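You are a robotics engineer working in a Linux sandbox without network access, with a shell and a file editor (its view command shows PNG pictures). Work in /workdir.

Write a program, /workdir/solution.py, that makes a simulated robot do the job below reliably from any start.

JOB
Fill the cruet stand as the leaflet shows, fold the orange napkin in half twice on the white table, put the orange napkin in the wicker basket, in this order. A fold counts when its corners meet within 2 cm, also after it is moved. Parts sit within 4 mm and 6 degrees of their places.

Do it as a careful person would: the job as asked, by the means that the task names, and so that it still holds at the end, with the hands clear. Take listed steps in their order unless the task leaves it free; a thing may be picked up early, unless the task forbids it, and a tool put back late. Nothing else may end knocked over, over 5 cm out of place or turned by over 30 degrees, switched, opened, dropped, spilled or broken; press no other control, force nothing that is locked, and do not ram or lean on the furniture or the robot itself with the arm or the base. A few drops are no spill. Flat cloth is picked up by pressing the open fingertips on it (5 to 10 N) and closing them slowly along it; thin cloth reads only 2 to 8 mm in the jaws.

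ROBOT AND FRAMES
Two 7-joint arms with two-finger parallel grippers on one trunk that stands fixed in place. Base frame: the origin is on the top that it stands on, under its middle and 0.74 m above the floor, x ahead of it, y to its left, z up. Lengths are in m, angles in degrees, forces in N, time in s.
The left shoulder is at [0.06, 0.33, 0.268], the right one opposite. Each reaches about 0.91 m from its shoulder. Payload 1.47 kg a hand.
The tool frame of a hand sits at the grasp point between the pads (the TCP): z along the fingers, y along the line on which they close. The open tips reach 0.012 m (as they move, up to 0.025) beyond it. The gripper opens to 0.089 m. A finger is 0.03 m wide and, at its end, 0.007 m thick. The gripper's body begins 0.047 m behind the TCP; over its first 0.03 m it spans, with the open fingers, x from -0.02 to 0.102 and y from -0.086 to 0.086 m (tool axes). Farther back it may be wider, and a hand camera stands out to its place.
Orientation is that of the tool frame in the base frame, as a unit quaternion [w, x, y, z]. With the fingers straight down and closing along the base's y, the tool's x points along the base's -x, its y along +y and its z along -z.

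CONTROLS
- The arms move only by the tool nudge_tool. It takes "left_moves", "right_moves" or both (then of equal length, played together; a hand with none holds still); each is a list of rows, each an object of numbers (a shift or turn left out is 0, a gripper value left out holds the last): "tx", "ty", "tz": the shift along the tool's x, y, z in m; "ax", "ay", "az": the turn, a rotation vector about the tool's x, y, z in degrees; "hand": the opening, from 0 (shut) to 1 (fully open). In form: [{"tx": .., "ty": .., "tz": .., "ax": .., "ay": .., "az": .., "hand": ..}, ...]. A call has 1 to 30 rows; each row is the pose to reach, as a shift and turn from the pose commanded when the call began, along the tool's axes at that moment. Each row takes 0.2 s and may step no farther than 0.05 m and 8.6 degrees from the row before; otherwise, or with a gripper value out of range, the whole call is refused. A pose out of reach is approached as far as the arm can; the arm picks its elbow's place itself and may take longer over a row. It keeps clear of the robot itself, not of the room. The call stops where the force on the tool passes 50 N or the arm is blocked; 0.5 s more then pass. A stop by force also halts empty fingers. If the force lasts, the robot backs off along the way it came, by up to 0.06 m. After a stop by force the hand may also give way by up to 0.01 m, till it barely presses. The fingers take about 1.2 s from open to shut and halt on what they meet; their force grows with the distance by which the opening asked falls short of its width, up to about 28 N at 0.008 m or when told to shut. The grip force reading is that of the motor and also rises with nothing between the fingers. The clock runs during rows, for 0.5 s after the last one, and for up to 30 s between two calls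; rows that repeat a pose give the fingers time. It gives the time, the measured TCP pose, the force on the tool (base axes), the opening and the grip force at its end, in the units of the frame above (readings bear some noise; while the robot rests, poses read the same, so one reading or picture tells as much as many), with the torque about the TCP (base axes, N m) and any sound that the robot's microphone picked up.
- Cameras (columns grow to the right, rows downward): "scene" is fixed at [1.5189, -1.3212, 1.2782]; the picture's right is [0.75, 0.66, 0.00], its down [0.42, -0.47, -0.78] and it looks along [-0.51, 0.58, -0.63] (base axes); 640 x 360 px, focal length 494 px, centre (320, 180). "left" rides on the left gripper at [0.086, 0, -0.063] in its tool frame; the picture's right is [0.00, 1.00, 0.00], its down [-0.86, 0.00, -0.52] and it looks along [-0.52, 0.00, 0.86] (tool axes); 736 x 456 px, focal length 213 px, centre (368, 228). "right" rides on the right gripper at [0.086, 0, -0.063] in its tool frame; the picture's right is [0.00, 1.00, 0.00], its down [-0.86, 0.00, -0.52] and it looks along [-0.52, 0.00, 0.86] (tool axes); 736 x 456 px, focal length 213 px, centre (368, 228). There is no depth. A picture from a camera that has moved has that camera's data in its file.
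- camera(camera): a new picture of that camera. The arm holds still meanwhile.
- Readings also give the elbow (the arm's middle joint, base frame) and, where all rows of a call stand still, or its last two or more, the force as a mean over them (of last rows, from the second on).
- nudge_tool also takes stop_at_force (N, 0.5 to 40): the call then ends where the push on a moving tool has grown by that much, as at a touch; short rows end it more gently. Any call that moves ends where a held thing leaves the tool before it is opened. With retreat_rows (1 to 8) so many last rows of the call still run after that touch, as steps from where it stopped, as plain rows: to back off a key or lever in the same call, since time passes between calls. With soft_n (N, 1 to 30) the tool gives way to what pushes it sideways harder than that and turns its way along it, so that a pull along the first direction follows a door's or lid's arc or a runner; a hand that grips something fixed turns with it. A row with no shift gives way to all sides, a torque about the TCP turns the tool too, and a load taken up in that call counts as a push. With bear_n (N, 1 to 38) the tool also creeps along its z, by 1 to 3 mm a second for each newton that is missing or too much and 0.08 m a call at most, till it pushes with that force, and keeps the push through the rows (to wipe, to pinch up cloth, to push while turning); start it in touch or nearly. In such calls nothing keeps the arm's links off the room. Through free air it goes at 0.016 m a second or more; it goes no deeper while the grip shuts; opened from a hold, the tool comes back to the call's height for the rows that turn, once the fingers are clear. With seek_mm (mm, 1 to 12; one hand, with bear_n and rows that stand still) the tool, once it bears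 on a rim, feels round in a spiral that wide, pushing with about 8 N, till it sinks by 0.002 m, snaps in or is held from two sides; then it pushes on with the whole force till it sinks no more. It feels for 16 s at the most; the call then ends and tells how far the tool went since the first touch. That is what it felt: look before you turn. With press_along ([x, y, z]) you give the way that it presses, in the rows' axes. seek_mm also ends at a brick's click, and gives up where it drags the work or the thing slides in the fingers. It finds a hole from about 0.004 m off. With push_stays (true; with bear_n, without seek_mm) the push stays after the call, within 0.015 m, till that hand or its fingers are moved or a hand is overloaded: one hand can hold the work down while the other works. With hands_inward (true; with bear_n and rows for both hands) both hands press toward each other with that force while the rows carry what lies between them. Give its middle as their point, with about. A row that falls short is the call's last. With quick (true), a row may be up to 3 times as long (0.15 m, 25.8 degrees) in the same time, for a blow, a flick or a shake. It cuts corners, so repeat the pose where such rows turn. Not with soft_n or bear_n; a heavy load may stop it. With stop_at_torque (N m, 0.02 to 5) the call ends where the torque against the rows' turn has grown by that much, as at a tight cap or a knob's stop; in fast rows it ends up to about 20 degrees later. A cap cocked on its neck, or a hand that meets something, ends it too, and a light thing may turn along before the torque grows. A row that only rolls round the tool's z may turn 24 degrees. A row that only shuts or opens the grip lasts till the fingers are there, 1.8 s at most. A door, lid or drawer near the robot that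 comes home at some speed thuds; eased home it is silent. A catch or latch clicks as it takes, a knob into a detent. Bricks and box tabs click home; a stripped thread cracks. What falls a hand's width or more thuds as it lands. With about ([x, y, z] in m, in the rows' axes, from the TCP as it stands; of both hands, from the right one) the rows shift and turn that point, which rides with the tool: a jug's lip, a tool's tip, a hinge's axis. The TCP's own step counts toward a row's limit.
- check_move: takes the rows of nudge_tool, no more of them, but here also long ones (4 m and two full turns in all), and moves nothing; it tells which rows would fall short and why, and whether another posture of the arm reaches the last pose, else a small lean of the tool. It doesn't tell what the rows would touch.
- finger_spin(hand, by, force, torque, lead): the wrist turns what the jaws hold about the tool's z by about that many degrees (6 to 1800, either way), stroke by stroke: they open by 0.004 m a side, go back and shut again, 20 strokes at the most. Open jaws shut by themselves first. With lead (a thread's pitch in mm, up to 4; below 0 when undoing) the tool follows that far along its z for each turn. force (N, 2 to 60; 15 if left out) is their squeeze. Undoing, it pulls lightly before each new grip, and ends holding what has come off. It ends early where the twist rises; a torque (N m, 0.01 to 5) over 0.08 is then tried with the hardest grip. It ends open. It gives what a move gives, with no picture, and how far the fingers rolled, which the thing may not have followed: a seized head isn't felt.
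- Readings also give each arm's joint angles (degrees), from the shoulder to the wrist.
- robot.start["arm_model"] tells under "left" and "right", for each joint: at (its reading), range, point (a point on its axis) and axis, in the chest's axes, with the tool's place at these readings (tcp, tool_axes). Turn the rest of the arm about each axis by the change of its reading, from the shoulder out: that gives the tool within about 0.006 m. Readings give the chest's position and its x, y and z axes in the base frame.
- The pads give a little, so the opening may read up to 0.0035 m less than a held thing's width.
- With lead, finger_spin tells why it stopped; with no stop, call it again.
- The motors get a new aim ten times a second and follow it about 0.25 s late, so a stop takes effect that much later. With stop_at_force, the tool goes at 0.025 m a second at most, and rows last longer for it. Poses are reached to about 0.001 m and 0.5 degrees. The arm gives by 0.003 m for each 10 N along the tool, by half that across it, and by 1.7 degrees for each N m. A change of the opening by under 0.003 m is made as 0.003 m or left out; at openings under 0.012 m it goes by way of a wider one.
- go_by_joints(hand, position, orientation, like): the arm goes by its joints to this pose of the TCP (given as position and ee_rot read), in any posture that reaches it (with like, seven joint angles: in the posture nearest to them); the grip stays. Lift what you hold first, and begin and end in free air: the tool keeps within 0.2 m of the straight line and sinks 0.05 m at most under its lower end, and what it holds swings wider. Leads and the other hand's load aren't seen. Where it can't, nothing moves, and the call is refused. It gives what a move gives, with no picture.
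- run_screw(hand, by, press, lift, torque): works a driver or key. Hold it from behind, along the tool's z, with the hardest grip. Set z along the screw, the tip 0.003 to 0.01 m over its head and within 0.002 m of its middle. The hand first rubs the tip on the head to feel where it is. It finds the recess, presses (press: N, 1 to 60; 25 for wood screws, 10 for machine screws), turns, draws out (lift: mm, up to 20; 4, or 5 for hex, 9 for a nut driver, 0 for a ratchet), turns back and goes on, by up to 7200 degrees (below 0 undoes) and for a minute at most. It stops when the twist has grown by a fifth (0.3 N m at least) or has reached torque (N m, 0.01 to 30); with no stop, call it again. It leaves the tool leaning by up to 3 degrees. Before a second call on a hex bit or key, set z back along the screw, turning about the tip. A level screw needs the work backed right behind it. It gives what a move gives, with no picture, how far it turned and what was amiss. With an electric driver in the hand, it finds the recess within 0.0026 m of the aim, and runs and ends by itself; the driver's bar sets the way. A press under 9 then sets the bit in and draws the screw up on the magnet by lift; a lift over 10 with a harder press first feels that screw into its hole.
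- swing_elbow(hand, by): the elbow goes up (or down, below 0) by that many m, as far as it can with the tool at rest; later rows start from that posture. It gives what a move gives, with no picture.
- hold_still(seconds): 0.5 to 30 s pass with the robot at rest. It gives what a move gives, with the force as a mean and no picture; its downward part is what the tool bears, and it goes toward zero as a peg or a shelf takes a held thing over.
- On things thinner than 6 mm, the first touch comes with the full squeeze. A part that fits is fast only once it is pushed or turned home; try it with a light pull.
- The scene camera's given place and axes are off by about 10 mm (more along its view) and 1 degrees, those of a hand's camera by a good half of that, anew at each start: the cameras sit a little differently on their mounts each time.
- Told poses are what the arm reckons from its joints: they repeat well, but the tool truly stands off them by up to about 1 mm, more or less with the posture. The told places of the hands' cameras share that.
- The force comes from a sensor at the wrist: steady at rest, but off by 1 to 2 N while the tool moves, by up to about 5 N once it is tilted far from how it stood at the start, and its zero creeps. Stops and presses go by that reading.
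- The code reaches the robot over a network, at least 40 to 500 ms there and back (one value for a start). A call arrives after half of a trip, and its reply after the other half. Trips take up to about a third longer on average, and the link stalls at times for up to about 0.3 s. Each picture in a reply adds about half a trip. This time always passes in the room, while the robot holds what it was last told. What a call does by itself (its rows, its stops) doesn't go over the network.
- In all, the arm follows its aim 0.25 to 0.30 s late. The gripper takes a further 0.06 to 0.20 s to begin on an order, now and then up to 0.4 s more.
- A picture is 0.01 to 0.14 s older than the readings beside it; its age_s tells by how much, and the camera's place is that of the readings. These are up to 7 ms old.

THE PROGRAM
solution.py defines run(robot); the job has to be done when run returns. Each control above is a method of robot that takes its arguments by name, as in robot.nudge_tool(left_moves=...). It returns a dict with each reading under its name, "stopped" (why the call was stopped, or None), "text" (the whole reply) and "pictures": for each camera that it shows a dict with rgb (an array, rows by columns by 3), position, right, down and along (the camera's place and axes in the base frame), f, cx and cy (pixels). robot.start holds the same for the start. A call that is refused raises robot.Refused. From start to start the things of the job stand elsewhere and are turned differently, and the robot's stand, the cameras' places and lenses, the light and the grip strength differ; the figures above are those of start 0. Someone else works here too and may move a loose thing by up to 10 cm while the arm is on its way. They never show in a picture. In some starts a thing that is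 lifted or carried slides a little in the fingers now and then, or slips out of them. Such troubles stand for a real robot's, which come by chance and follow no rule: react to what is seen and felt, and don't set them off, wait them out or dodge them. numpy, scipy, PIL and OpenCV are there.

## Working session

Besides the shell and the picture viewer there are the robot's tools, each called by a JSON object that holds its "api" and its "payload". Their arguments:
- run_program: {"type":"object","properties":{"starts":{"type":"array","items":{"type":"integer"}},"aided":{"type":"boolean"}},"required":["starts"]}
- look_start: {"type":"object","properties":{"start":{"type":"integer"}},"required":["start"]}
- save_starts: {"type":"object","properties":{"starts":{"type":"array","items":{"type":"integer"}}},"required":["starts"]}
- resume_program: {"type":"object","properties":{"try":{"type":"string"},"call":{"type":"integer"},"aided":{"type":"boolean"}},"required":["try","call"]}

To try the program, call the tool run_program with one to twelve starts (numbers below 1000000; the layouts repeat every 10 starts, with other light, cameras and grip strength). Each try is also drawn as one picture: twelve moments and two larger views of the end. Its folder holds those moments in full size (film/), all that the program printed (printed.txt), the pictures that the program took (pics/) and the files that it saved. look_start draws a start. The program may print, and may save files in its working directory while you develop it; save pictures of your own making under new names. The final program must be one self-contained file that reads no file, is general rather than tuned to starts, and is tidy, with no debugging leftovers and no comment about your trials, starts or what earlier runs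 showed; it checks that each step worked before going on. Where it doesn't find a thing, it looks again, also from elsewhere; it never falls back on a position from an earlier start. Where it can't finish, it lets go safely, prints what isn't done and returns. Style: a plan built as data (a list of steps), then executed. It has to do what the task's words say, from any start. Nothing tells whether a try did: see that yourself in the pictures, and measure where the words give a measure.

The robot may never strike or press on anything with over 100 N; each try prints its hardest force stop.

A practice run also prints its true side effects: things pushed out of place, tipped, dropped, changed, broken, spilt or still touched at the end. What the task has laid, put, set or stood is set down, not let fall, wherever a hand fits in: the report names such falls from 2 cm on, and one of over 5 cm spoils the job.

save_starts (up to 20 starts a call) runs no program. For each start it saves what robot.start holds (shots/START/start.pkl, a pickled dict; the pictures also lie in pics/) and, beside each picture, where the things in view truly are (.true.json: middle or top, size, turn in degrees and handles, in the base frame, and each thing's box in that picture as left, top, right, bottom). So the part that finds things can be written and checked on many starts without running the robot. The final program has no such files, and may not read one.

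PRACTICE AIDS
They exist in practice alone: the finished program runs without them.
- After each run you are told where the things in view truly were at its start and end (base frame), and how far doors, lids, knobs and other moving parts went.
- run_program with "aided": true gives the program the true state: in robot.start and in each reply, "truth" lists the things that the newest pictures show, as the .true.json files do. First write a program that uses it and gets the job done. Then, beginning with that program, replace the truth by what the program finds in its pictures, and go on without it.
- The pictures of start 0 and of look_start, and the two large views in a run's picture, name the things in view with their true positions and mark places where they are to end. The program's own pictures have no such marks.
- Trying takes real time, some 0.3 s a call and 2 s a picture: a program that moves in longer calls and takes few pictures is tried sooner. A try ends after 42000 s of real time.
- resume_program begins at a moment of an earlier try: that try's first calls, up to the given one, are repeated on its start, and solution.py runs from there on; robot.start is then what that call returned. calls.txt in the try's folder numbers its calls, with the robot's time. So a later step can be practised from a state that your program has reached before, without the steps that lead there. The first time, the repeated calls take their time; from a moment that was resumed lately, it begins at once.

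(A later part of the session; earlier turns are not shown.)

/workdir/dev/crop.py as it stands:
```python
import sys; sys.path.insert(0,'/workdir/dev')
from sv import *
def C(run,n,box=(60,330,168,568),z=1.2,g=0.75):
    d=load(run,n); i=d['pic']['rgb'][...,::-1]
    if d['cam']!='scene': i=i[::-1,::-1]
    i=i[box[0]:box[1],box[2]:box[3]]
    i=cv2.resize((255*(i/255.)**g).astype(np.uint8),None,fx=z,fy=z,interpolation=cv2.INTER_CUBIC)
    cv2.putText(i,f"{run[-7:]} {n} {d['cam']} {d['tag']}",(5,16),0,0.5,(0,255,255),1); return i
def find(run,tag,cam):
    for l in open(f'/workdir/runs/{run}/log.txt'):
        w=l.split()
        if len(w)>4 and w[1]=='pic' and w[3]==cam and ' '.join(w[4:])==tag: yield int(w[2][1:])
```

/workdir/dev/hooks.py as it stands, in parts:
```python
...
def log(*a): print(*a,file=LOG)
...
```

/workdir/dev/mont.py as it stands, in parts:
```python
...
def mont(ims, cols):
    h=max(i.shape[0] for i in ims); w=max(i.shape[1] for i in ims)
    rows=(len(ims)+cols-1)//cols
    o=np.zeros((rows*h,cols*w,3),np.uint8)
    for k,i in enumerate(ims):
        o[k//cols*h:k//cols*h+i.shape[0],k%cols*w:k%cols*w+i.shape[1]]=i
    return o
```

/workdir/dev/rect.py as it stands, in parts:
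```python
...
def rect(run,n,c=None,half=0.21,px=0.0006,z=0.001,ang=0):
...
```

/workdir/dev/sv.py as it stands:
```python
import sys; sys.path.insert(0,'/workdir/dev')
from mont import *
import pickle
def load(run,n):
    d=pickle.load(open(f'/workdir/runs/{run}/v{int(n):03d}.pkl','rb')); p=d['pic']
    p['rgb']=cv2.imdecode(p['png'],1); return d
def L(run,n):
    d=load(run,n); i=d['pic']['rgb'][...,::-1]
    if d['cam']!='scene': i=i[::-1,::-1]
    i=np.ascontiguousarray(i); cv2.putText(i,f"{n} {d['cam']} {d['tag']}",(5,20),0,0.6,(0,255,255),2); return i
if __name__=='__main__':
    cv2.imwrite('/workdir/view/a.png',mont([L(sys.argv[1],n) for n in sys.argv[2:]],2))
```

```bash
cd /workdir; cat dev/tags.py; cat dev/rect.py; cat dev/own.py; sed -n 1,60p runs/012_start0/log.txt | cut -c1-260
```

```text
import sys; sys.path.insert(0,'/workdir/dev')
from crop import *
# usage: tags.py cols zoom box run:tag:cam ...
cols=int(sys.argv[1]); z=float(sys.argv[2]); box=tuple(map(int,sys.argv[3].split(','))); ims=[]
for a in sys.argv[4:]:
    runs,tags,cams=a.split('/')
    for r in runs.split(',')[1:]:
        run=runs.split(',')[0]+'_start'+r
        for t in tags.split(','):
            for c in cams.split(','):
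                for n in find(run,t,{'l':'left','r':'right','s':'scene'}[c]): ims.append(C(run,n,box,z))
cv2.imwrite('/workdir/view/a.png',mont(ims,cols))
import sys; sys.path.insert(0,'/workdir/dev')
from crop import *
def rect(run,n,c=None,half=0.21,px=0.0006,z=0.001,ang=0):
    d=load(run,n); p=d['pic']; T=[t for t in d['truth'] if t['name']=='orange napkin'][0]; K=np.array(T['own_corners'])
    if c is None: c=np.array(T['centre'][:2])
    N=int(2*half/px); v,u=np.mgrid[:N,:N]; a=np.radians(ang); R=np.array([[np.cos(a),-np.sin(a)],[np.sin(a),np.cos(a)]])
    P=np.dstack([np.dstack([half-v*px,half-u*px])@R.T+c,np.full((N,N),z)])-p['position']
    w=P@np.array(p['along']); U=p['cx']+p['f']*(P@np.array(p['right']))/w; V=p['cy']+p['f']*(P@np.array(p['down']))/w
    i=cv2.remap(p['rgb'][...,::-1],(U-0.5).astype('f4'),(V-0.5).astype('f4'),cv2.INTER_CUBIC).copy()
    for j,k in enumerate(K):
        q=(k[:2]-c)@R; xy=(int((half-q[1])/px),int((half-q[0])/px)); cv2.circle(i,xy,3,(255,0,0),1); cv2.putText(i,str(j),xy,0,0.5,(255,0,0),1)
    cv2.putText(i,f"{run[-7:]} {d['cam']} {d['tag']}",(5,16),0,0.5,(0,255,255),1)
    return i
if __name__=='__main__':
    ims=[rect('010_start0',next(find('010_start0','sl:done','left'))),rect('010_start0',next(find('010_start0','f1:done','left')))]
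    cv2.imwrite('/workdir/view/a.png',mont(ims,2))
import sys,re,ast,numpy as np
for run in sys.argv[1:]:
    print('==',run)
    for l in open(f'/workdir/runs/{run}/log.txt'):
        m=re.match(r'(\S+) own (\[\[.*?\]\]) out (\[\[.*?\]\]) (\S+)',l)
        if m: print(f'{m[1]:11s}',' '.join('(%d,%d,%d)'%tuple(np.round(np.array(c)*1000)) for c in ast.literal_eval(m[2])),m[4])
1 0.8 nudge_  L1 [0.3588, 0.1566, 0.3597] F[0.1, 0.1, 0.1] o0.0888 g0.0 J[61.6, -28.4, -23.4, 119.5, -10.9, 86.9, -138.6] R1 [0.3282, -0.627, 0.3599] F[0.0, 0.1, 0.1] o0.0888 g0.1 J[1.9, -20.5, -40.3, 110.2, -13.3, 86.0, 144.5]  
2 2.5 nudge_  R5 [0.5004, -0.6272, 0.3592] F[0.2, 0.4, -0.2] o0.0888 g0.1 J[1.1, 15.1, -42.6, 80.6, 10.0, 88.5, 139.4]  
3 7.1 nudge_  L20 [0.5135, 0.2644, 0.3021] F[-0.1, -0.1, 0.0] o0.07 g0.0 J[41.3, -4.6, -31.8, 109.0, -2.4, 75.2, -79.9] R20 [0.5007, -0.4139, 0.3575] F[0.0, 0.2, 0.2] o0.07 g0.1 J[15.8, -6.3, -24.8, 101.9, -2.6, 83.7, 36.6]  
4 11.7 nudge_  L20 [0.6683, 0.3712, 0.2465] F[0.0, 0.0, 0.0] o0.07 g0.0 J[25.0, 33.3, -41.9, 76.4, 22.4, 78.2, -16.6] R20 [0.4994, -0.1992, 0.3545] F[0.2, -0.1, 0.2] o0.07 g0.0 J[32.1, -3.9, -14.7, 100.3, -1.2, 83.5, -72.6]  
5 12.8 swing_ {'hand': 'left', 'by': 0.15} L0 [0.668, 0.3709, 0.2462] F[0.2, 0.1, 0.0] o0.07 g0.3 J[20.4, 31.1, -34.4, 76.9, 17.8, 77.0, -14.2]  
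6 14.5 nudge_  L6 [0.6677, 0.3733, 0.0403] F[0.2, 0.7, 0.2] o0.07 g0.0 J[17.9, 43.4, -27.3, 91.7, 23.7, 50.6, -18.3]  
7 15.7 nudge_  L3 [0.6675, 0.3706, 0.0228] F[0.1, 0.1, 0.0] o0.07 g0.1 J[17.5, 44.9, -26.3, 92.3, 24.6, 48.4, -18.7]  
8 16.9 nudge_ {'bear_n': 5} L3 [0.6681, 0.3708, 0.0199] F[-0.1, 0.2, 4.7] o0.07 g1.0 J[17.3, 45.2, -26.0, 92.2, 24.8, 48.0, -18.9]  
9 20.5 nudge_ {'bear_n': 5} L15 [0.3861, 0.3509, 0.0198] F[1.3, 0.0, 5.2] o0.0704 g0.9 J[34.1, 1.3, -37.3, 158.5, 2.2, 20.4, -5.4]  
10 22.6 nudge_ {'bear_n': 5} L8 [0.3849, 0.1997, 0.0199] F[0.4, 1.4, 5.5] o0.0704 g1.7 J[46.2, 5.0, -23.4, 153.5, 5.5, 22.2, 18.2]  
11 24.6 nudge_  L7 [0.4646, 0.2005, 0.273] F[0.1, -0.1, 0.1] o0.07 g0.0 J[42.3, -10.8, -22.8, 120.0, -4.3, 70.2, 21.3]  
## sl:done
12 pic v000 left sl:done
sl:done own [[0.557, 0.03, 0.001], [0.553, 0.372, 0.001], [0.216, 0.377, 0.001], [0.215, 0.034, 0.001]] out [[0.216, 0.377, 0.001], [0.215, 0.034, 0.001], [0.557, 0.03, 0.001], [0.553, 0.372, 0.001]] 0.003 1.0
13 28.5 nudge_  L16 [0.3846, 0.3531, 0.2255] F[0.0, 0.0, 0.2] o0.08 g0.1 J[19.2, -30.3, -20.4, 143.7, -11.4, 65.5, 96.5] R16 [0.4497, -0.075, 0.3248] F[0.0, -0.1, 0.4] o0.08 g0.0 J[38.7, -2.6, -5.4, 103.9, -0.1, 78.8, -56.7]  
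14 30.1 nudge_  L5 [0.3847, 0.3527, 0.2252] F[-0.1, 0.1, 0.0] o0.08 g0.0 J[19.2, -30.6, -20.6, 144.0, -11.3, 65.1, 96.2] R5 [0.3852, 0.0535, 0.226] F[-0.2, 0.0, 0.2] o0.08 g0.1 J[46.2, 6.3, 3.6, 109.8, -0.4, 63.8, -40.4]  
## f1:start
15 31.7 nudge_  L5 [0.3847, 0.3541, 0.0447] F[-0.1, 0.1, 0.1] o0.08 g0.2 J[22.7, -5.0, -28.0, 158.1, -4.9, 26.8, 79.3] R5 [0.3859, 0.0524, 0.0449] F[0.1, 0.2, 0.2] o0.08 g0.1 J[46.0, 22.2, 3.5, 121.0, -2.0, 36.8, -29.8]  
16 33.3 nudge_  L5 [0.3846, 0.3534, 0.0215] F[-0.1, 0.1, 0.1] o0.08 g0.1 J[23.6, 0.4, -27.6, 158.8, 0.2, 20.7, 76.0] R5 [0.3861, 0.0523, 0.0219] F[-0.1, -0.1, 0.5] o0.08 g0.0 J[46.6, 25.3, 3.0, 121.0, -3.0, 33.8, -28.3]  
17 44.5 nudge_ {'bear_n': 7} L15 [0.3863, 0.3533, 0.026] F[0.0, -1.4, 6.7] o0.0028 g7.0 J[23.3, -0.6, -27.6, 158.9, -1.0, 21.0, 76.9] R15 [0.387, 0.0542, 0.0249] F[-0.5, 0.8, 7.3] o0.0028 g7.7 J[46.0, 24.9, 3.6, 121.1, -2.7, 33.6, -28.6]  
18 46.2 nudge_  L6 [0.3849, 0.3535, 0.0281] F[-0.2, -0.4, -0.1] o0.0028 g7.0 J[23.2, -1.4, -27.7, 159.0, -2.2, 21.7, 77.8] R6 [0.3858, 0.0529, 0.0273] F[-0.1, 0.3, 0.5] o0.0028 g7.6 J[46.0, 24.5, 3.6, 121.2, -2.7, 34.2, -28.5]  
f1:pinched own [[0.515, 0.033, 0.001], [0.513, 0.377, 0.001], [0.256, 0.377, 0.001], [0.239, 0.033, 0.001]] out [[0.256, 0.377, 0.001], [0.239, 0.033, 0.001], [0.515, 0.033, 0.001], [0.513, 0.377, 0.001]] 0.026 0.82
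19 47.8 nudge_  L5 [0.3843, 0.3537, 0.0655] F[0.0, -0.1, 0.0] o0.0028 g6.4 J[20.3, -9.9, -25.9, 157.8, -7.9, 31.5, 91.7] R5 [0.3855, 0.0529, 0.0646] F[-0.1, 0.2, 0.1] o0.0028 g7.2 J[43.8, 20.0, 6.0, 120.3, -3.3, 40.0, -38.1]  
20 49.6 nudge_  L6 [0.3844, 0.353, 0.1821] F[-0.2, -0.1, 0.0] o0.0028 g6.5 J[18.6, -27.3, -21.5, 149.0, -11.5, 57.2, 95.8] R6 [0.3861, 0.0534, 0.1818] F[-0.1, 0.2, 0.0] o0.0028 g7.6 J[42.5, 9.1, 7.5, 113.8, -1.5, 57.3, -39.7]  
21 52.8 nudge_  L13 [0.5362, 0.2327, 0.1819] F[-0.1, 0.0, -0.1] o0.0028 g6.6 J[32.6, 6.2, -21.6, 117.9, 2.3, 56.3, 9.9] R13 [0.2357, 0.2317, 0.1816] F[-0.1, 0.2, 0.3] o0.0028 g6.8 J[63.8, 25.2, 10.8, 91.6, -5.1, 63.5, 76.2]  
22 56.2 nudge_  L14 [0.5352, 0.0598, 0.0375] F[-0.3, 0.0, -0.1] o0.0028 g6.0 J[42.7, 30.4, -14.0, 110.3, 11.4, 40.3, 21.9] R14 [0.2351, 0.0602, 0.0382] F[0.0, 0.2, 1.0] o0.0028 g7.6 J[56.2, 12.4, 9.3, 137.9, -3.8, 29.8, 68.4]  
23 57.5 nudge_  L1 [0.5352, 0.0598, 0.0376] F[0.0, 0.0, -0.2] o0.022 g0.0 J[42.6, 30.4, -14.0, 110.4, 11.4, 40.2, 21.9] R1 [0.2351, 0.0604, 0.0381] F[0.0, -0.1, 0.2] o0.0216 g0.1 J[56.2, 12.4, 9.3, 137.8, -3.8, 29.8, 68.5]  
24 59.7 nudge_  L8 [0.5353, 0.0593, 0.1845] F[0.2, 0.0, -0.3] o0.022 g0.1 J[43.8, 17.7, -15.9, 102.3, 5.4, 61.2, 25.7] R8 [0.2345, 0.0601, 0.1847] F[-0.1, -0.1, -0.1] o0.0216 g0.0 J[54.8, -5.1, 11.0, 130.0, 1.0, 55.2, 65.1]  
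## f1:done
25 pic v001 right f1:done
## f1:done
26 pic v002 left f1:done
f1:done own [[0.207, 0.181, 0.001], [0.55, 0.188, 0.001], [0.557, 0.191, 0.001], [0.214, 0.207, 0.001]] out [[0.214, 0.207, 0.001], [0.225, 0.035, 0.008], [0.552, 0.038, 0.002], [0.557, 0.191, 0.001]] 0.021 0.53
27 62.1 nudge_  L8 [0.4988, 0.255, 0.2253] F[-0.3, 0.1, -0.1] o0.06 g0.0 J[35.6, -4.9, -25.2, 122.4, -2.5, 61.9, 57.1] R8 [0.3796, -0.0253, 0.3048] F[0.1, 0.1, 0.4] o0.0596 g0.0 J[41.4, -7.3, 2.1, 112.3, 0.4, 74.9, 88.4]  
28 64.3 nudge_  L8 [0.5391, 0.1748, 0.1953] F[0.1, -0.4, 0.4] o0.06 g0.0 J[38.1, 8.6, -21.1, 112.8, 3.5, 59.0, 59.4] R8 [0.5333, 0.0402, 0.1951] F[0.1, -0.2, 0.5] o0.0596 g0.0 J[40.5, 24.5, -7.2, 91.2, 14.7, 62.2, 118.1]  
## f2:hover
29 65.5 nudge_  L1 [0.5387, 0.1751, 0.1944] F[0.2, 0.1, 0.0] o0.08 g0.2 J[38.1, 8.5, -21.1, 113.0, 3.5, 58.9, 59.2]  
30 66.7 nudge_  R1 [0.5325, 0.0395, 0.1944] F[-0.1, 0.1, 0.3] o0.0448 g0.1 J[40.5, 24.3, -7.1, 91.7, 14.7, 61.8, 117.9]  
31 68.2 nudge_  L4 [0.5389, 0.1762, 0.0502] F[-0.3, 0.0, 0.1] o0.08 g0.1 J[38.9, 23.4, -21.7, 120.1, 13.8, 39.2, 52.5] R4 [0.5328, 0.0395, 0.0497] F[0.0, -0.1, 0.1] o0.0448 g0.2 J[39.5, 35.4, -4.9, 99.4, 18.9, 43.2, 113.0]  
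32 69.8 nudge_  L5 [0.5396, 0.1746, 0.0244] F[0.0, 0.0, 0.3] o0.08 g0.1 J[38.2, 26.8, -20.3, 120.3, 15.3, 35.4, 51.6] R5 [0.5318, 0.0396, 0.0346] F[0.0, 0.0, 0.5] o0.0448 g0.0 J[39.4, 36.9, -4.6, 99.7, 19.4, 41.4, 112.4]  
33 71.4 nudge_ {'bear_n': 7, 'push_stays': True} L4 [0.5404, 0.1749, 0.0163] F[-1.2, 0.3, 5.7] o0.0808 g2.7 J[37.7, 28.1, -19.8, 119.8, 15.8, 34.9, 51.3] R4 [0.5324, 0.0415, 0.0253] F[-0.4, -1.2, 4.4] o0.0448 g0.6 J[39.7, 38.3, -4.6, 99.2, 19.2, 40.6, 112.5]  
## f2:down
34 pic v003 left f2:down
f2:down own [[0.207, 0.181, 0.001], [0.549, 0.191, 0.001], [0.557, 0.194, 0.001], [0.214, 0.206, 0.001]] out [[0.214, 0.206, 0.001], [0.225, 0.035, 0.008], [0.551, 0.043, 0.002], [0.557, 0.194, 0.001]] 0.015 0.53
35 74.1 nudge_ {'bear_n': 7, 'push_stays': True} L10 [0.5293, 0.1638, 0.0244] F[1.4, 1.6, 6.5] o0.04 g0.2 J[39.6, 25.6, -20.0, 122.3, 15.3, 34.0, 53.1] R10 [0.5249, 0.0426, 0.0265] F[3.8, -0.9, 6.3] o0.0228 g2.0 J[40.7, 36.9, -4.8, 101.4, 19.2, 38.9, 113.2]  
## f2:mid
36 pic v004 left f2:mid
f2:mid own [[0.216, 0.189, 0.001], [0.54, 0.178, 0.001], [0.551, 0.175, 0.002], [0.229, 0.215, 0.001]] out [[0.227, 0.041, 0.008], [0.535, 0.041, 0.002], [0.551, 0.175, 0.002], [0.229, 0.215, 0.001]] 0.019 0.48
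37 76.8 nudge_ {'bear_n': 7, 'push_stays': False} L10 [0.5165, 0.1508, 0.0263] F[1.0, 1.0, 6.3] o0.004 g10.5 J[41.7, 24.2, -20.0, 124.1, 14.4, 33.4, 55.3] R10 [0.5114, 0.0437, 0.029] F[0.9, -0.6, 9.2] o0.0068 g22.0 J[41.2, 35.1, -4.4, 104.2, 19.6, 37.9, 113.2]
38 78.6 nudge_  L6 [0.5144, 0.1503, 0.0277] F[0.1, 0.3, 0.3] o0.0036 g10.9 J[42.0, 23.9, -20.2, 124.2, 14.0, 33.9, 55.7] R6 [0.5104, 0.0426, 0.0323] F[-0.4, -0.2, 6.5] o0.0048 g17.0 J[41.2, 34.6, -4.5, 104.3, 19.4, 38.6, 113.3]  
## f2:pinched
39 pic v005 left f2:pinched
f2:pinched own [[0.221, 0.196, 0.001], [0.524, 0.161, 0.01], [0.53, 0.166, 0.012], [0.239, 0.222, 0.001]] out [[0.22, 0.048, 0.008], [0.511, 0.041, 0.009], [0.53, 0.166, 0.012], [0.239, 0.222, 0.001]] 0.032 0.45
40 80.3 nudge_  L5 [0.5139, 0.1505, 0.0632] F[0.0, 0.1, -0.4] o0.0036 g10.1 J[43.3, 19.0, -21.9, 124.0, 10.8, 38.6, 57.9] R5 [0.5089, 0.0415, 0.0623] F[-0.1, 0.0, -0.1] o0.002 g28.2 J[41.8, 31.3, -5.4, 103.9, 18.1, 42.8, 114.8]  
41 82.0 nudge_  L6 [0.4849, 0.1545, 0.1644] F[0.1, 0.2, -0.4] o0.0036 g9.7 J[41.9, 0.8, -22.5, 128.0, 10.3, 49.0, 57.3] R6 [0.4656, 0.0408, 0.1651] F[0.0, 0.1, 0.1] o0.002 g28.2 J[44.9, 15.9, -6.3, 108.9, 14.5, 52.1, 121.1]  
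## f2:up
42 pic v006 left f2:up
f2:up own [[0.265, 0.216, 0.001], [0.495, 0.163, 0.146], [0.5, 0.168, 0.147], [0.286, 0.239, 0.001]] out [[0.246, 0.07, 0.009], [0.464, 0.039, 0.143], [0.5, 0.168, 0.147], [0.286, 0.239, 0.001]] 0.161 0.35
43 85.8 nudge_  L15 [0.3138, 0.2115, 0.0413] F[1.5, -14.1, 0.9] o0.0032 g28.1 J[43.6, -15.0, -24.7, 170.2, 6.5, 20.4, 58.0] R15 [0.3047, 0.0849, 0.0414] F[-1.5, 14.0, 0.0] o0.002 g27.9 J[76.5, 16.0, -18.5, 143.0, -21.2, 0.7, 170.9]  
## f2:laid
```

```bash
cd /workdir; python - <<'E'
import sys; sys.path.insert(0,'dev')
from rect import *
ims=[]
for s in (0,2,4,5,6,1):
    run=f'012_start{s}'
    n=next(find(run,'f1:done','left'))
    i=rect(run,n,half=0.22,px=0.0008); ims.append(i[:,130:-130])
cv2.imwrite('view/a.png',mont(ims,6))
E
python dev/own.py 012_start{0,1,2,3,4,5,6,7,8,9,10,12} | grep -E "==|f1:"
```

```text
== 012_start0
f1:pinched  (515,33,1) (513,377,1) (256,377,1) (239,33,1) 0.026
f1:done     (207,181,1) (550,188,1) (557,191,1) (214,207,1) 0.021
== 012_start1
f1:pinched  (512,130,1) (512,474,1) (254,471,1) (252,129,1) 0.019
f1:done     (211,288,1) (554,292,1) (552,293,1) (209,291,2) 0.02
== 012_start2
f1:pinched  (518,-66,1) (514,278,1) (257,284,1) (230,-58,1) 0.027
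f1:done     (213,84,1) (557,90,1) (577,90,1) (241,85,1) 0.022
== 012_start3
f1:pinched  (527,232,1) (526,576,1) (268,571,1) (269,227,1) 0.02
f1:done     (224,390,1) (567,391,1) (566,392,1) (222,392,2) 0.019
== 012_start4
f1:pinched  (504,172,1) (525,516,1) (272,537,1) (228,197,1) 0.027
f1:done     (204,328,1) (548,341,1) (558,342,1) (215,360,1) 0.02
== 012_start5
f1:pinched  (510,82,1) (511,427,1) (254,428,1) (236,85,1) 0.028
f1:done     (206,233,1) (549,239,1) (556,242,2) (213,258,1) 0.019
== 012_start6
f1:pinched  (513,32,1) (509,376,1) (251,380,1) (226,38,1) 0.028
f1:done     (208,184,1) (552,191,1) (570,191,1) (232,203,1) 0.021
== 012_start7
f1:pinched  (527,41,1) (501,384,1) (244,362,1) (271,21,1) 0.02
f1:done     (209,189,1) (552,191,1) (552,194,2) (208,193,2) 0.019
== 012_start8
f1:pinched  (500,-68,1) (500,276,1) (241,272,1) (242,-71,1) 0.02
f1:done     (197,87,1) (541,90,1) (539,92,1) (195,92,2) 0.02
== 012_start9
f1:pinched  (526,-68,1) (525,276,1) (268,274,1) (256,-70,1) 0.028
f1:done     (220,85,1) (560,92,1) (569,93,1) (226,106,1) 0.02
== 012_start10
f1:pinched  (513,31,1) (515,375,1) (258,373,1) (246,30,1) 0.027
f1:done     (205,185,1) (546,191,1) (556,191,1) (213,208,1) 0.021
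== 012_start12
f1:pinched  (518,-68,1) (517,276,1) (263,274,1) (256,-69,1) 0.02
f1:done     (216,88,1) (558,88,1) (557,91,1) (213,92,2) 0.019
```

View /workdir/view/a.png

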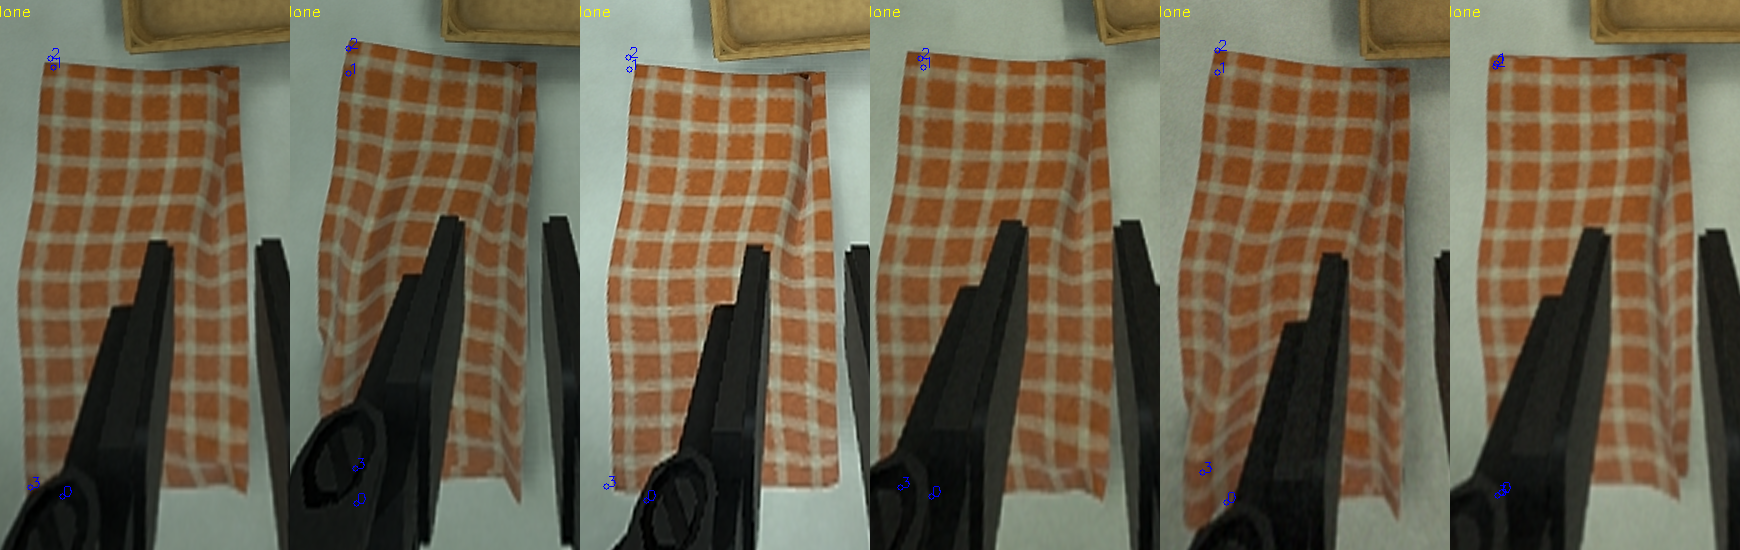

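```bash
cd /workdir; python dev/tags.py 6 1 130,380,220,520 012,0,9,8/f2:down,f2:mid,f2:pinched,f2:up,f2:laid,f2:open/l 012,7,1/f2:down,f2:pinched,f2:up/l; python dev/own.py 012_start{0,9,8,7,1,3} | grep -E "==|f2:"; which gcc g++ cc clang tcc; python -c "import numba" ; python -c "import mujoco"
```

```text
== 012_start0
f2:down     (207,181,1) (549,191,1) (557,194,1) (214,206,1) 0.015
f2:mid      (216,189,1) (540,178,1) (551,175,2) (229,215,1) 0.019
f2:pinched  (221,196,1) (524,161,10) (530,166,12) (239,222,1) 0.032
f2:up       (265,216,1) (495,163,146) (500,168,147) (286,239,1) 0.161
f2:laid     (265,216,1) (324,219,22) (329,224,24) (285,239,1) 0.037
f2:open     (265,216,1) (324,218,8) (335,217,19) (285,239,1) 0.036
f2:done     (268,211,1) (325,212,5) (334,215,6) (288,234,1) 0.036
f2:done     (268,211,1) (325,212,5) (334,215,6) (288,234,1) 0.036
== 012_start9
f2:down     (220,85,1) (560,94,1) (569,95,1) (226,105,1) 0.016
f2:mid      (222,87,1) (553,75,1) (562,72,5) (242,116,1) 0.02
f2:pinched  (225,93,1) (533,64,4) (537,64,16) (249,120,1) 0.032
f2:up       (253,102,1) (496,64,138) (500,66,151) (277,130,1) 0.162
f2:laid     (253,102,1) (322,106,19) (325,108,29) (277,130,1) 0.039
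f2:open     (253,102,1) (317,102,23) (324,100,32) (277,130,1) 0.038
f2:done     (253,102,1) (311,106,20) (319,106,29) (277,130,1) 0.037
f2:done     (253,102,1) (311,106,20) (319,106,29) (277,130,1) 0.037
== 012_start8
f2:down     (198,88,1) (542,90,0) (540,91,1) (196,92,2) 0.017
f2:mid      (201,88,1) (525,72,0) (522,73,1) (199,93,2) 0.024
f2:pinched  (201,88,1) (512,52,1) (497,53,2) (199,93,2) 0.029
f2:up       (227,92,1) (481,40,122) (467,50,132) (226,98,1) 0.153
f2:laid     (230,95,1) (276,31,12) (275,47,11) (230,102,1) 0.034
f2:open     (230,97,1) (279,36,16) (276,44,27) (230,104,1) 0.033
f2:done     (230,97,1) (280,36,15) (231,83,3) (230,104,1) 0.033
f2:done     (230,97,1) (280,36,15) (231,83,3) (230,104,1) 0.033
== 012_start7
f2:down     (209,189,1) (552,193,1) (552,196,1) (208,192,2) 0.017
f2:mid      (210,189,1) (536,175,0) (534,176,1) (209,193,2) 0.019
f2:pinched  (210,189,1) (515,156,2) (514,157,9) (210,194,1) 0.025
f2:up       (226,190,1) (473,157,139) (473,159,145) (227,194,1) 0.158
== 012_start1
f2:down     (210,288,1) (554,293,1) (552,295,1) (208,290,2) 0.017
f2:mid      (212,289,1) (544,282,1) (538,286,12) (217,298,1) 0.019
f2:pinched  (215,295,1) (524,264,2) (527,267,6) (224,307,1) 0.034
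f2:up       (257,309,1) (494,264,139) (497,268,142) (267,319,1) 0.166
== 012_start3
f2:down     (224,389,1) (567,391,1) (565,393,3) (222,392,2) 0.016
f2:mid      (224,389,1) (558,384,1) (553,389,2) (224,393,1) 0.017
f2:pinched  (224,390,1) (541,365,3) (544,369,4) (227,396,1) 0.028
f2:up       (236,392,1) (492,365,141) (496,369,140) (240,400,1) 0.163which: no gcc in (/usr/local/sbin:/usr/local/bin:/usr/sbin:/usr/bin:/sbin:/bin)
which: no g++ in (/usr/local/sbin:/usr/local/bin:/usr/sbin:/usr/bin:/sbin:/bin)
which: no cc in (/usr/local/sbin:/usr/local/bin:/usr/sbin:/usr/bin:/sbin:/bin)
which: no clang in (/usr/local/sbin:/usr/local/bin:/usr/sbin:/usr/bin:/sbin:/bin)
which: no tcc in (/usr/local/sbin:/usr/local/bin:/usr/sbin:/usr/bin:/sbin:/bin)
Traceback (most recent call last):
  File "<string>", line 1, in <module>
    import numba
ModuleNotFoundError: No module named 'numba'
```

View /workdir/view/a.png

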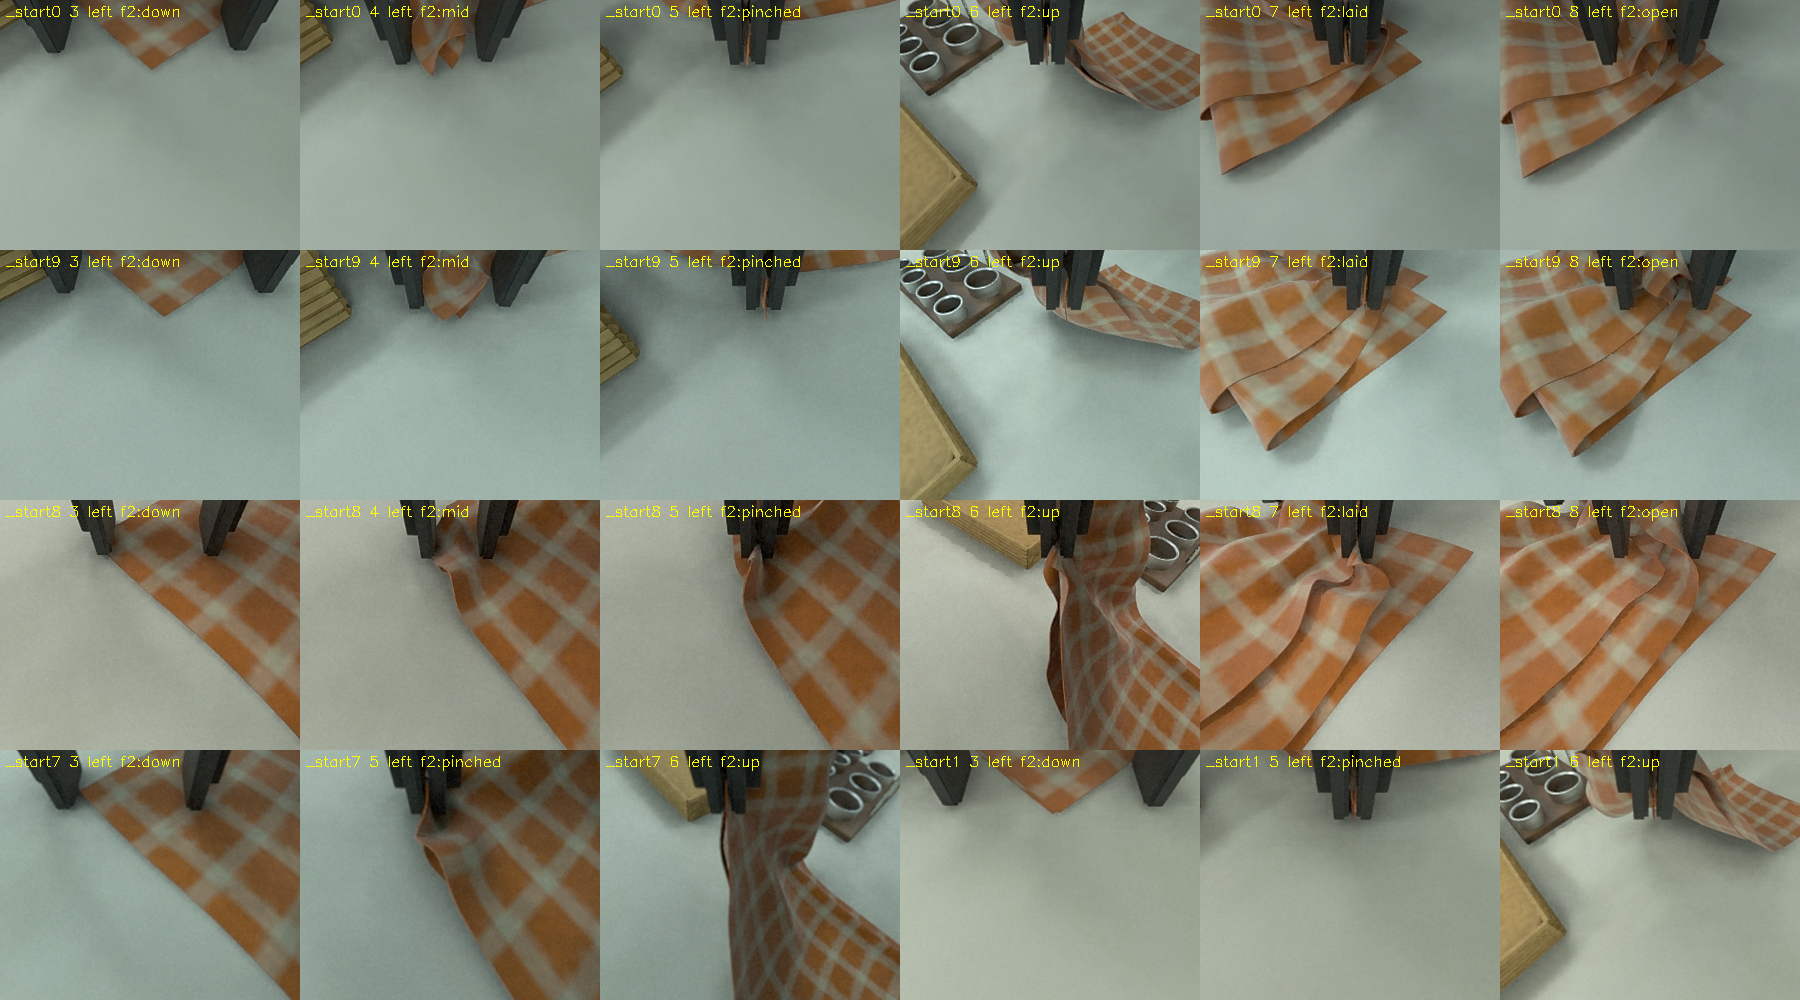

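```bash
cd /workdir; grep -H -E "^\(|fold|basket|pinch" runs/010_start*/printed.txt runs/011_start*/printed.txt | sed 's/runs\///; s/\/printed.txt//; s/_start/s/' | awk -F: '{k=$1; $1=""; a[k]=a[k] "|" $0} END{for(k in a) print k a[k]}' | sort | sed 's/\[\[[^]]*\], \[[^]]*\], /[/g; s/0\.00/./g; s/, /,/g' | cut -c1-250; sed -n '/def run/,/def pic/p' dev/e9.py | cut -c1-330
```

```text
010s0| (0.0,0.04,0.04,7,25,0,0.01,0)|  pinch [[.24,.24]]| fold1 [12,1,1] [14,-1,0] 0.016|  pinch [[.2,.2]]| fold2 [-65,2,0] [-22,-66,0] [1,-134,0]| basket [-51,-22,1] [-8,-124,0] [-12,-195,1] 0.064
010s1| (0.1,0.044,0.044,7,25,0,0.01,1)|  pinch [[.21,.24]]
010s2| (0.0,0.06,0.06,7,0,0,0.01,1)|  pinch [[.24,.24]]| fold1 [10,1,1] [8,4,1] 0.028|  pinch [[.19,.96]]| fold2 [-41,6,0] [-3,-14,0] [3,-15,1] 0.033 spine -0.01788516115340838|  pinch [[.31,.29]]| basket [-56,-6,0] [6,-36,0] [5,-44,0] 0.113
010s3| (0.1,0.04,0.08,7,25,0,0.016,0)|  pinch [[.23,.2]]| fold1 [13,3,1] [14,-1,0] 0.017|  pinch [[.31,.31]]| fold2 [-16,-1,-1] [-10,-29,-1] [-5,-3,-1]| basket [-8,-1,-5] [16,-31,-4] [-3,-2,-2] 0.03
010s4| (0.05,0.08,0.04,10,25,0,0.01,1)|  pinch [[.27,.27]]
010s5| (0.1,0.06,0.05,10,25,0,.7,0)|  pinch [[.19,.19]]
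010s6| (0.05,0.04,0.06,5,0,0,0.016,1)|  pinch [[.2,.24]]| fold1 [14,11,0] [14,2,0] 0.017|  pinch [[.92,0.0112]]| fold2 [-40,-14,0] [-20,-39,0] [-19,-32,0] 0.035 spine -0.026885161153408332|  pinch [[.35,0.0128]]| basket [-38,4,0] [0,-59,0] [-10,-53,0
010s7| (0.1,0.05,0.08,10,25,0,0.01,0)|  pinch [[.24,.24]]| fold1 [12,0,1] [12,0,0] 0.016|  pinch [[.32,.28]]| fold2 [-24,-14,0] [-15,-44,0] [-4,-11,0]| basket [-13,-8,-2] [0,-37,-2] [0,-17,2] 0.045
010s8| (0.0,0.08,0.044,14,25,0,0.01,1)| TROUBLE f1 pinched stopped in row 6 (left hand)  the held thing left the tool; the commanded pose is now the measured one
010s9| (0.05,0.044,0.04,5,25,0,.7,1)|  pinch [[.2,.24]]| fold1 [11,-1,1] [12,-1,0] 0.016|  pinch [[.08,.2]]| fold2 [-4,19,-3] [-130,-112,-3] [-6,-53,-3] 0.046 spine -.3385161153408367|  pinch [[.16,.36]]| basket [-3,0,0] [-7,-103,0] [18,-200,2] 0.053
011s0| (14,0.042,1,.5,0.08,9,0)|  pinch [[.24,.24]]| fold1 [16,32,0] [17,2,0] 0.016|  pinch [[0.0112,.28]]| fold2 [-15,13,-8] [5,-23,-8] [-7,-14,-2]| basket [-2,0,0] [36,-40,0] [-1,-18,1] 0.03
011s10| (0,0.042,1,.5,0.08,9,2)|  pinch [[.2,.2]]| fold1 [13,8,0] [13,5,0] 0.017|  pinch [[.32,.32]]| fold2 [-16,-17,0] [-14,-49,0] [-1,-15,0]| basket [-8,-10,0] [27,-45,0] [1,-14,0] 0.049
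011s12| (14,0.042,1,.5,0.085,9,2)|  pinch [[.2,.25]]| fold1 [4,10,0] [4,5,1] 0.016|  pinch [[.35,.2]]| fold2 [-13,-3,0] [-49,-79,0] [-18,-60,0]| basket [-14,4,0] [-28,-99,0] [-2,-87,0] 0.051
011s1| (7,0.08,1,.5,0.08,9,0)|  pinch [[.28,.28]]| fold1 [8,7,1] [3,3,1] 0.021|  pinch [[.28,.35]]| fold2 [-17,1,-3] [9,-13,-3] [-6,-4,-1]| basket [-12,9,-2] [13,-9,-2] [-1,-11,-1] 0.034
011s2| (0,0.042,-1,.5,0.08,9,0)|  pinch [[.19,.19]]| fold1 [12,7,-1] [12,9,0] 0.017|  pinch [[.36,.31]]| fold2 [14,16,-1] [9,11,-1] [-14,-14,-1]| basket [-1,3,-1] [-6,-8,-1] [-30,-32,-1] 0.023
011s3| (20,0.042,1,.5,0.08,9,1)|  pinch [[.2,.2]]| fold1 [4,14,0] [4,24,0] 0.027|  pinch [[.31,.35]]| fold2 [4,-19,0] [42,-60,0] [6,-28,0]| basket [16,-22,0] [46,-59,0] [11,-31,1] 0.035
011s4| (14,0.042,1,.5,0.085,7,1)|  pinch [[.25,.25]]| fold1 [2,2,0] [1,4,1] 0.016|  pinch [[.27,.25]]| fold2 [-18,-43,0] [-26,-60,0] [3,-10,1]| basket [-19,-63,2] [-3,-84,0] [19,-30,5] 0.029
011s5| (0,0.042,1,-.3,0.08,9,1)|  pinch [[.24,.24]]| fold1 [14,7,0] [14,1,0] 0.017|  pinch [[.32,.36]]| fold2 [-54,4,0] [-24,-18,0] [-23,5,0]| basket [-53,11,0] [-19,-1,0] [-17,-3,0] 0.029
011s6| (14,0.08,1,.5,0.08,9,0)|  pinch [[.29,.29]]| fold1 [-6,3,1] [-7,1,0] 0.021|  pinch [[.29,.35]]| fold2 [-4,-17,0] [12,-19,0] [15,-17,1]| basket [-10,5,-1] [12,-8,-1] [14,-26,-1] 0.042
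011s7| (10,0.06,1,.5,0.074,9,0)|  pinch [[.2,.2]]| fold1 [4,6,0] [3,12,0] 0.017|  pinch [[.28,.36]]| fold2 [-59,-38,0] [-47,-32,0] [-2,-18,0]| basket [-32,-22,0] [-19,-43,0] [3,-21,2] 0.043
011s8| (14,0.042,-1,.5,0.08,9,1)|  pinch [[.24,.24]]| fold1 [2,8,-1] [2,6,0] 0.015|  pinch [[.35,.32]]| fold2 [-1,7,-1] [-12,-10,-2] [-20,-10,-1]| basket [0,12,0] [-2,-2,-1] [-15,-10,1] 0.032
011s9| (28,0.042,1,.5,0.08,9,2)|  pinch [[.08,.12]]| TROUBLE f1 pinched stopped in row 7 (right hand)  the held thing left the tool; the commanded pose is now the measured one
def run(robot):
    k=which(robot); A=Arms(robot); _note(robot.start)
    #   psi, op1, lay dir, bias, op2, bear2, mode
    V={0:(14,.042,1,.005,.08,9,0),1:(7,.08,1,.005,.08,9,0),2:(0,.042,-1,.005,.08,9,0),3:(20,.042,1,.005,.08,9,1),4:(14,.042,1,.005,.085,7,1),
       5:(0,.042,1,-.003,.08,9,1),6:(14,.08,1,.005,.08,9,0),7:(10,.06,1,.005,.074,9,0),8:(14,.042,-1,.005,.08,9,1),9:(28,.042,1,.005,.08,9,2),10:(0,.042,1,.005,.08,9,2),12:(14,.042,1,.005,.085,9,2)}[k]
    print(V); SIDE=0.021; ZS=0.012
    def pic(s,*cs):
```

```bash
cd /workdir; python - <<'E'
import sys; sys.path.insert(0,'dev')
from crop import *
import glob,pickle
for run in ('010_start0','011_start1','012_start1'):
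    print(run,[(f[-7:-4],pickle.load(open(f,'rb'))['tag'],pickle.load(open(f,'rb'))['cam'][0]) for f in sorted(glob.glob(f'runs/{run}/v*.pkl'))])
E
python dev/tags.py 3 1.6 0,300,170,570 010,0/f1:done/l,r 011,1/f1:done/r 011,1/f2:pinched/l,r 011,1/f2:done/r
```

```text
010_start0 [('000', 'sl:start', 'l'), ('001', 'sl:done', 'l'), ('002', 'f1:pinched', 'l'), ('003', 'f1:up', 'l'), ('004', 'f1:turned', 'l'), ('005', 'f1:laid', 'l'), ('006', 'f1:open', 'l'), ('007', 'f1:done', 'r'), ('008', 'f1:done', 'l'), ('009', 'f2:hover', 'r'), ('010', 'f2:pinched', 'r'), ('011', 'f2:pinched', 'l'), ('012', 'f2:half', 'r'), ('013', 'f2:half', 'l'), ('014', 'f2:up', 'l'), ('015', 'f2:laid', 'l'), ('016', 'f2:open', 'l'), ('017', 'f2:open', 'r'), ('018', 'ca:up', 'l'), ('019', 'ca:hang', 'l'), ('020', 'ca:laid', 'l'), ('021', 'ca:open', 'l'), ('022', 'ca:done', 'r'), ('023', 'ca:done', 'l')]
011_start1 [('000', 'sl:done', 'l'), ('001', 'f1:pinched', 'l'), ('002', 'f1:up', 'l'), ('003', 'f1:open', 'l'), ('004', 'f1:done', 'r'), ('005', 'f1:done', 'l'), ('006', 'f2:hover', 'r'), ('007', 'f2:pinched', 'r'), ('008', 'f2:pinched', 'l'), ('009', 'f2:up', 'l'), ('010', 'f2:open', 'l'), ('011', 'ca:up', 'l'), ('012', 'ca:open', 'l'), ('013', 'ca:done', 'r'), ('014', 'ca:done', 'l')]
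012_start1 [('000', 'sl:done', 'l'), ('001', 'f1:done', 'r'), ('002', 'f1:done', 'l'), ('003', 'f2:down', 'l'), ('004', 'f2:mid', 'l'), ('005', 'f2:pinched', 'l'), ('006', 'f2:up', 'l'), ('007', 'trouble', 'r'), ('008', 'trouble', 'l')]
```

View /workdir/view/a.png

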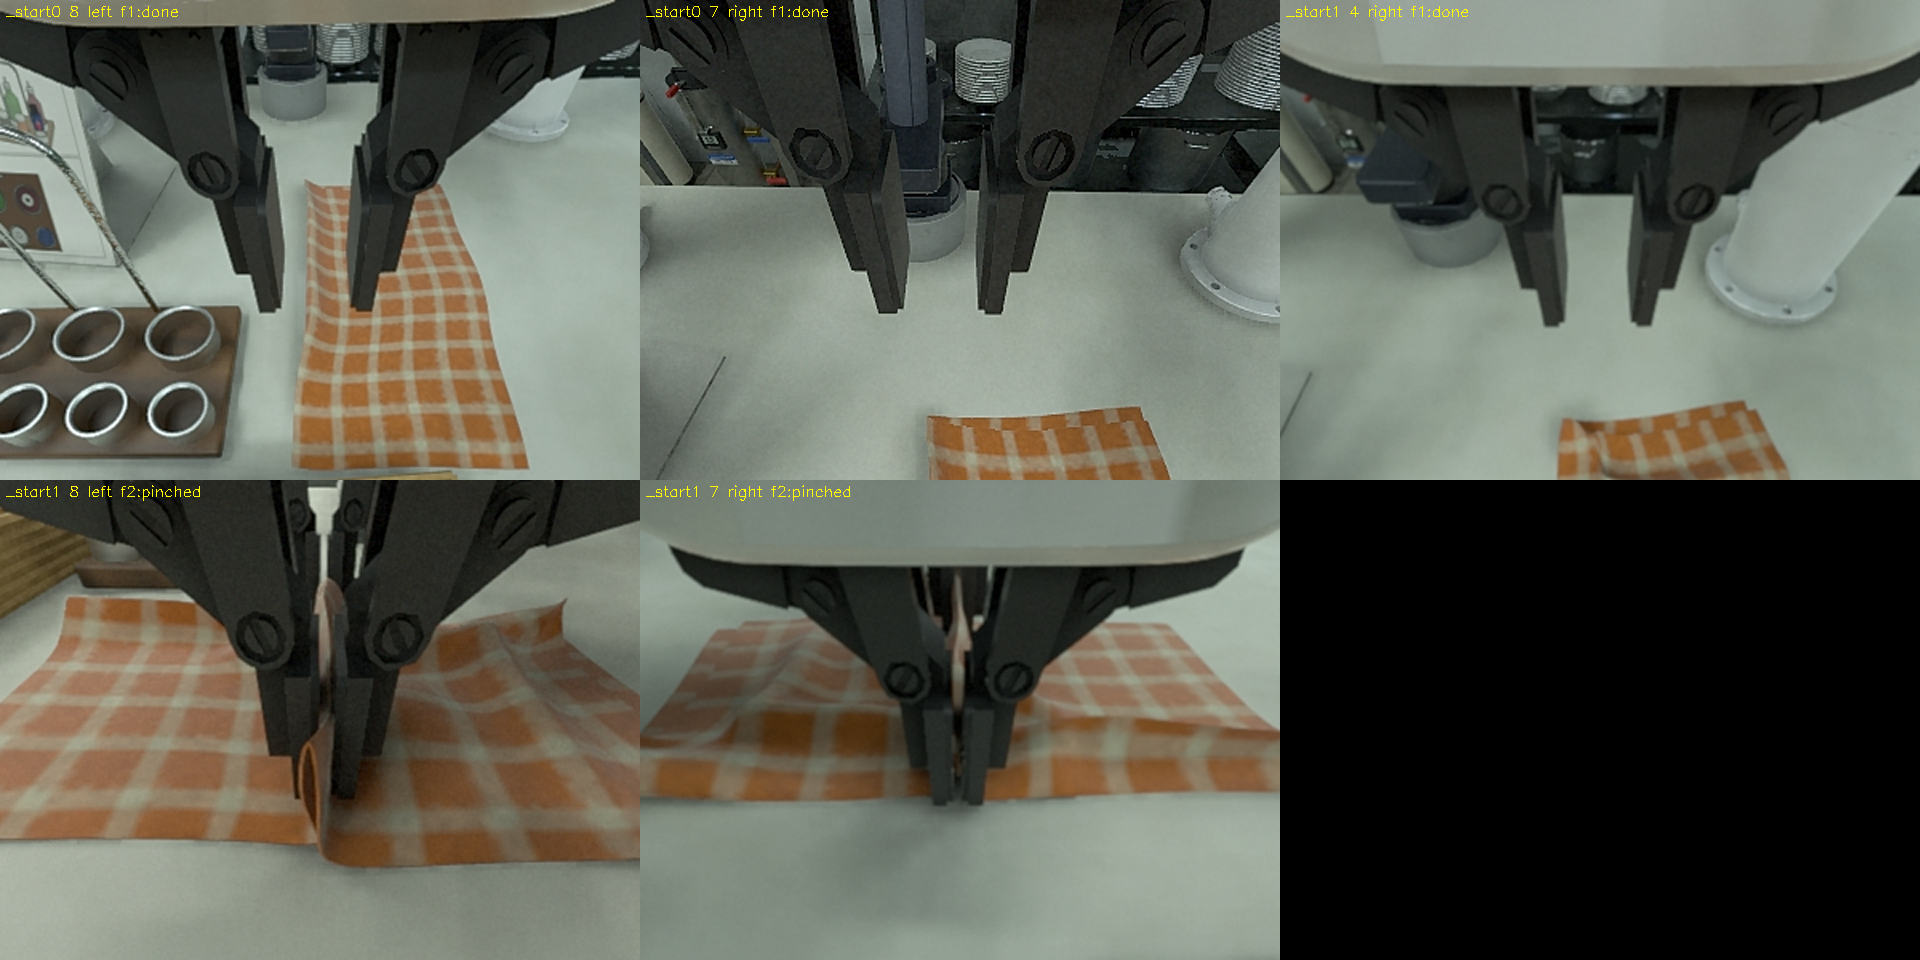

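```bash
cd /workdir; python - <<'E'
import re,ast,numpy as np,glob
for run in ['011_start%d'%k for k in (1,2,4,5,6,7,8,10,12)]+['010_start3','010_start7']:
    out=[];seen=set()
    for l in open(f'runs/{run}/log.txt'):
        m=re.match(r'(\S+) own (\[\[.*?\]\]) out',l)
        if not m: continue
        C=np.array(ast.literal_eval(m[2]))*1000
        if m[1]=='sl:done':
            c=C[:,:2].mean(0); ix=[int(np.argmax((C[:,:2]-c)@np.array(d))) for d in [(-1,-1),(-1,1),(1,-1),(1,1)]]
        if m[1] in('f1:done','f2:pinched','f2:up','f2:open','ca:done') and m[1] not in seen:
            seen.add(m[1]); f=lambda v:'(%d,%d,%d)'%tuple(v) if abs(v[2])>4 else '(%d,%d)'%tuple(v[:2])
            out.append(m[1][:4]+' '+f(C[ix[2]]-C[ix[0]])+f(C[ix[3]]-C[ix[1]]))
    print(run[:3],run[9:],' | '.join(out))
E
```

```text
011 1 f1:d (-8,-7)(-3,-3) | f2:p (-13,-13)(-3,-6) | f2:u (0,-9,-17)(-5,5,5) | f2:o (26,-14)(-6,-4) | ca:d (25,-18)(-1,-11)
011 2 f1:d (-12,-7)(-12,-9) | f2:p (-9,-9)(-18,-15) | f2:u (-15,-6)(20,-17,22) | f2:o (-5,-5)(-14,-14) | ca:d (-5,-11)(-30,-32)
011 4 f1:d (-2,-2)(-1,-4) | f2:p (-8,-5)(0,-10) | f2:u (-12,-22)(-4,-6,-7) | f2:o (-8,-17)(3,-10) | ca:d (16,-21)(19,-30,5)
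011 5 f1:d (-14,-7)(-14,-1) | f2:p (-19,-9)(-10,-5) | f2:u (8,-10,-21)(-2,14,22) | f2:o (30,-22)(-23,5) | ca:d (34,-12)(-17,-3)
011 6 f1:d (6,-3)(7,-1) | f2:p (2,-3)(16,-9) | f2:u (14,5,-5)(-13,-10,-19) | f2:o (16,-2)(15,-17) | ca:d (22,-13)(14,-26)
011 7 f1:d (-4,-6)(-3,-12) | f2:p (-8,-9)(-1,-13) | f2:u (11,-4,-44)(-1,-4) | f2:o (12,6)(-2,-18) | ca:d (13,-21)(3,-21)
011 8 f1:d (-2,-8)(-2,-6) | f2:p (0,-10)(-16,-9) | f2:u (-12,-12)(22,-4,22) | f2:o (-11,-17)(-20,-10) | ca:d (-2,-14)(-15,-10)
011 10 f1:d (-13,-8)(-13,-5) | f2:p (-19,-15)(-7,-10) | f2:u (6,-32,-27)(-6,-11) | f2:o (2,-32)(-1,-15) | ca:d (35,-35)(1,-14)
011 12 f1:d (-4,-10)(-4,-5) | f2:p (-7,-11)(-2,-9) | f2:u (-52,-66,-24)(15,-53,-24) | f2:o (-36,-76)(-18,-60) | ca:d (-14,-103)(-2,-87)
010 3 f1:d (-13,-3)(-14,1) | f2:p (-23,-14)(-5,-4) | f2:u (-21,-44,-17)(-4,0) | f2:o (6,-28)(-5,-3) | ca:d (24,-30)(-3,-2)
010 7 f1:d (-12,0)(-12,0) | f2:p (-12,-3)(-3,-7) | f2:u (-28,-36,-18)(-11,-4) | f2:o (9,-30)(-4,-11) | ca:d (13,-29)(0,-17)
```

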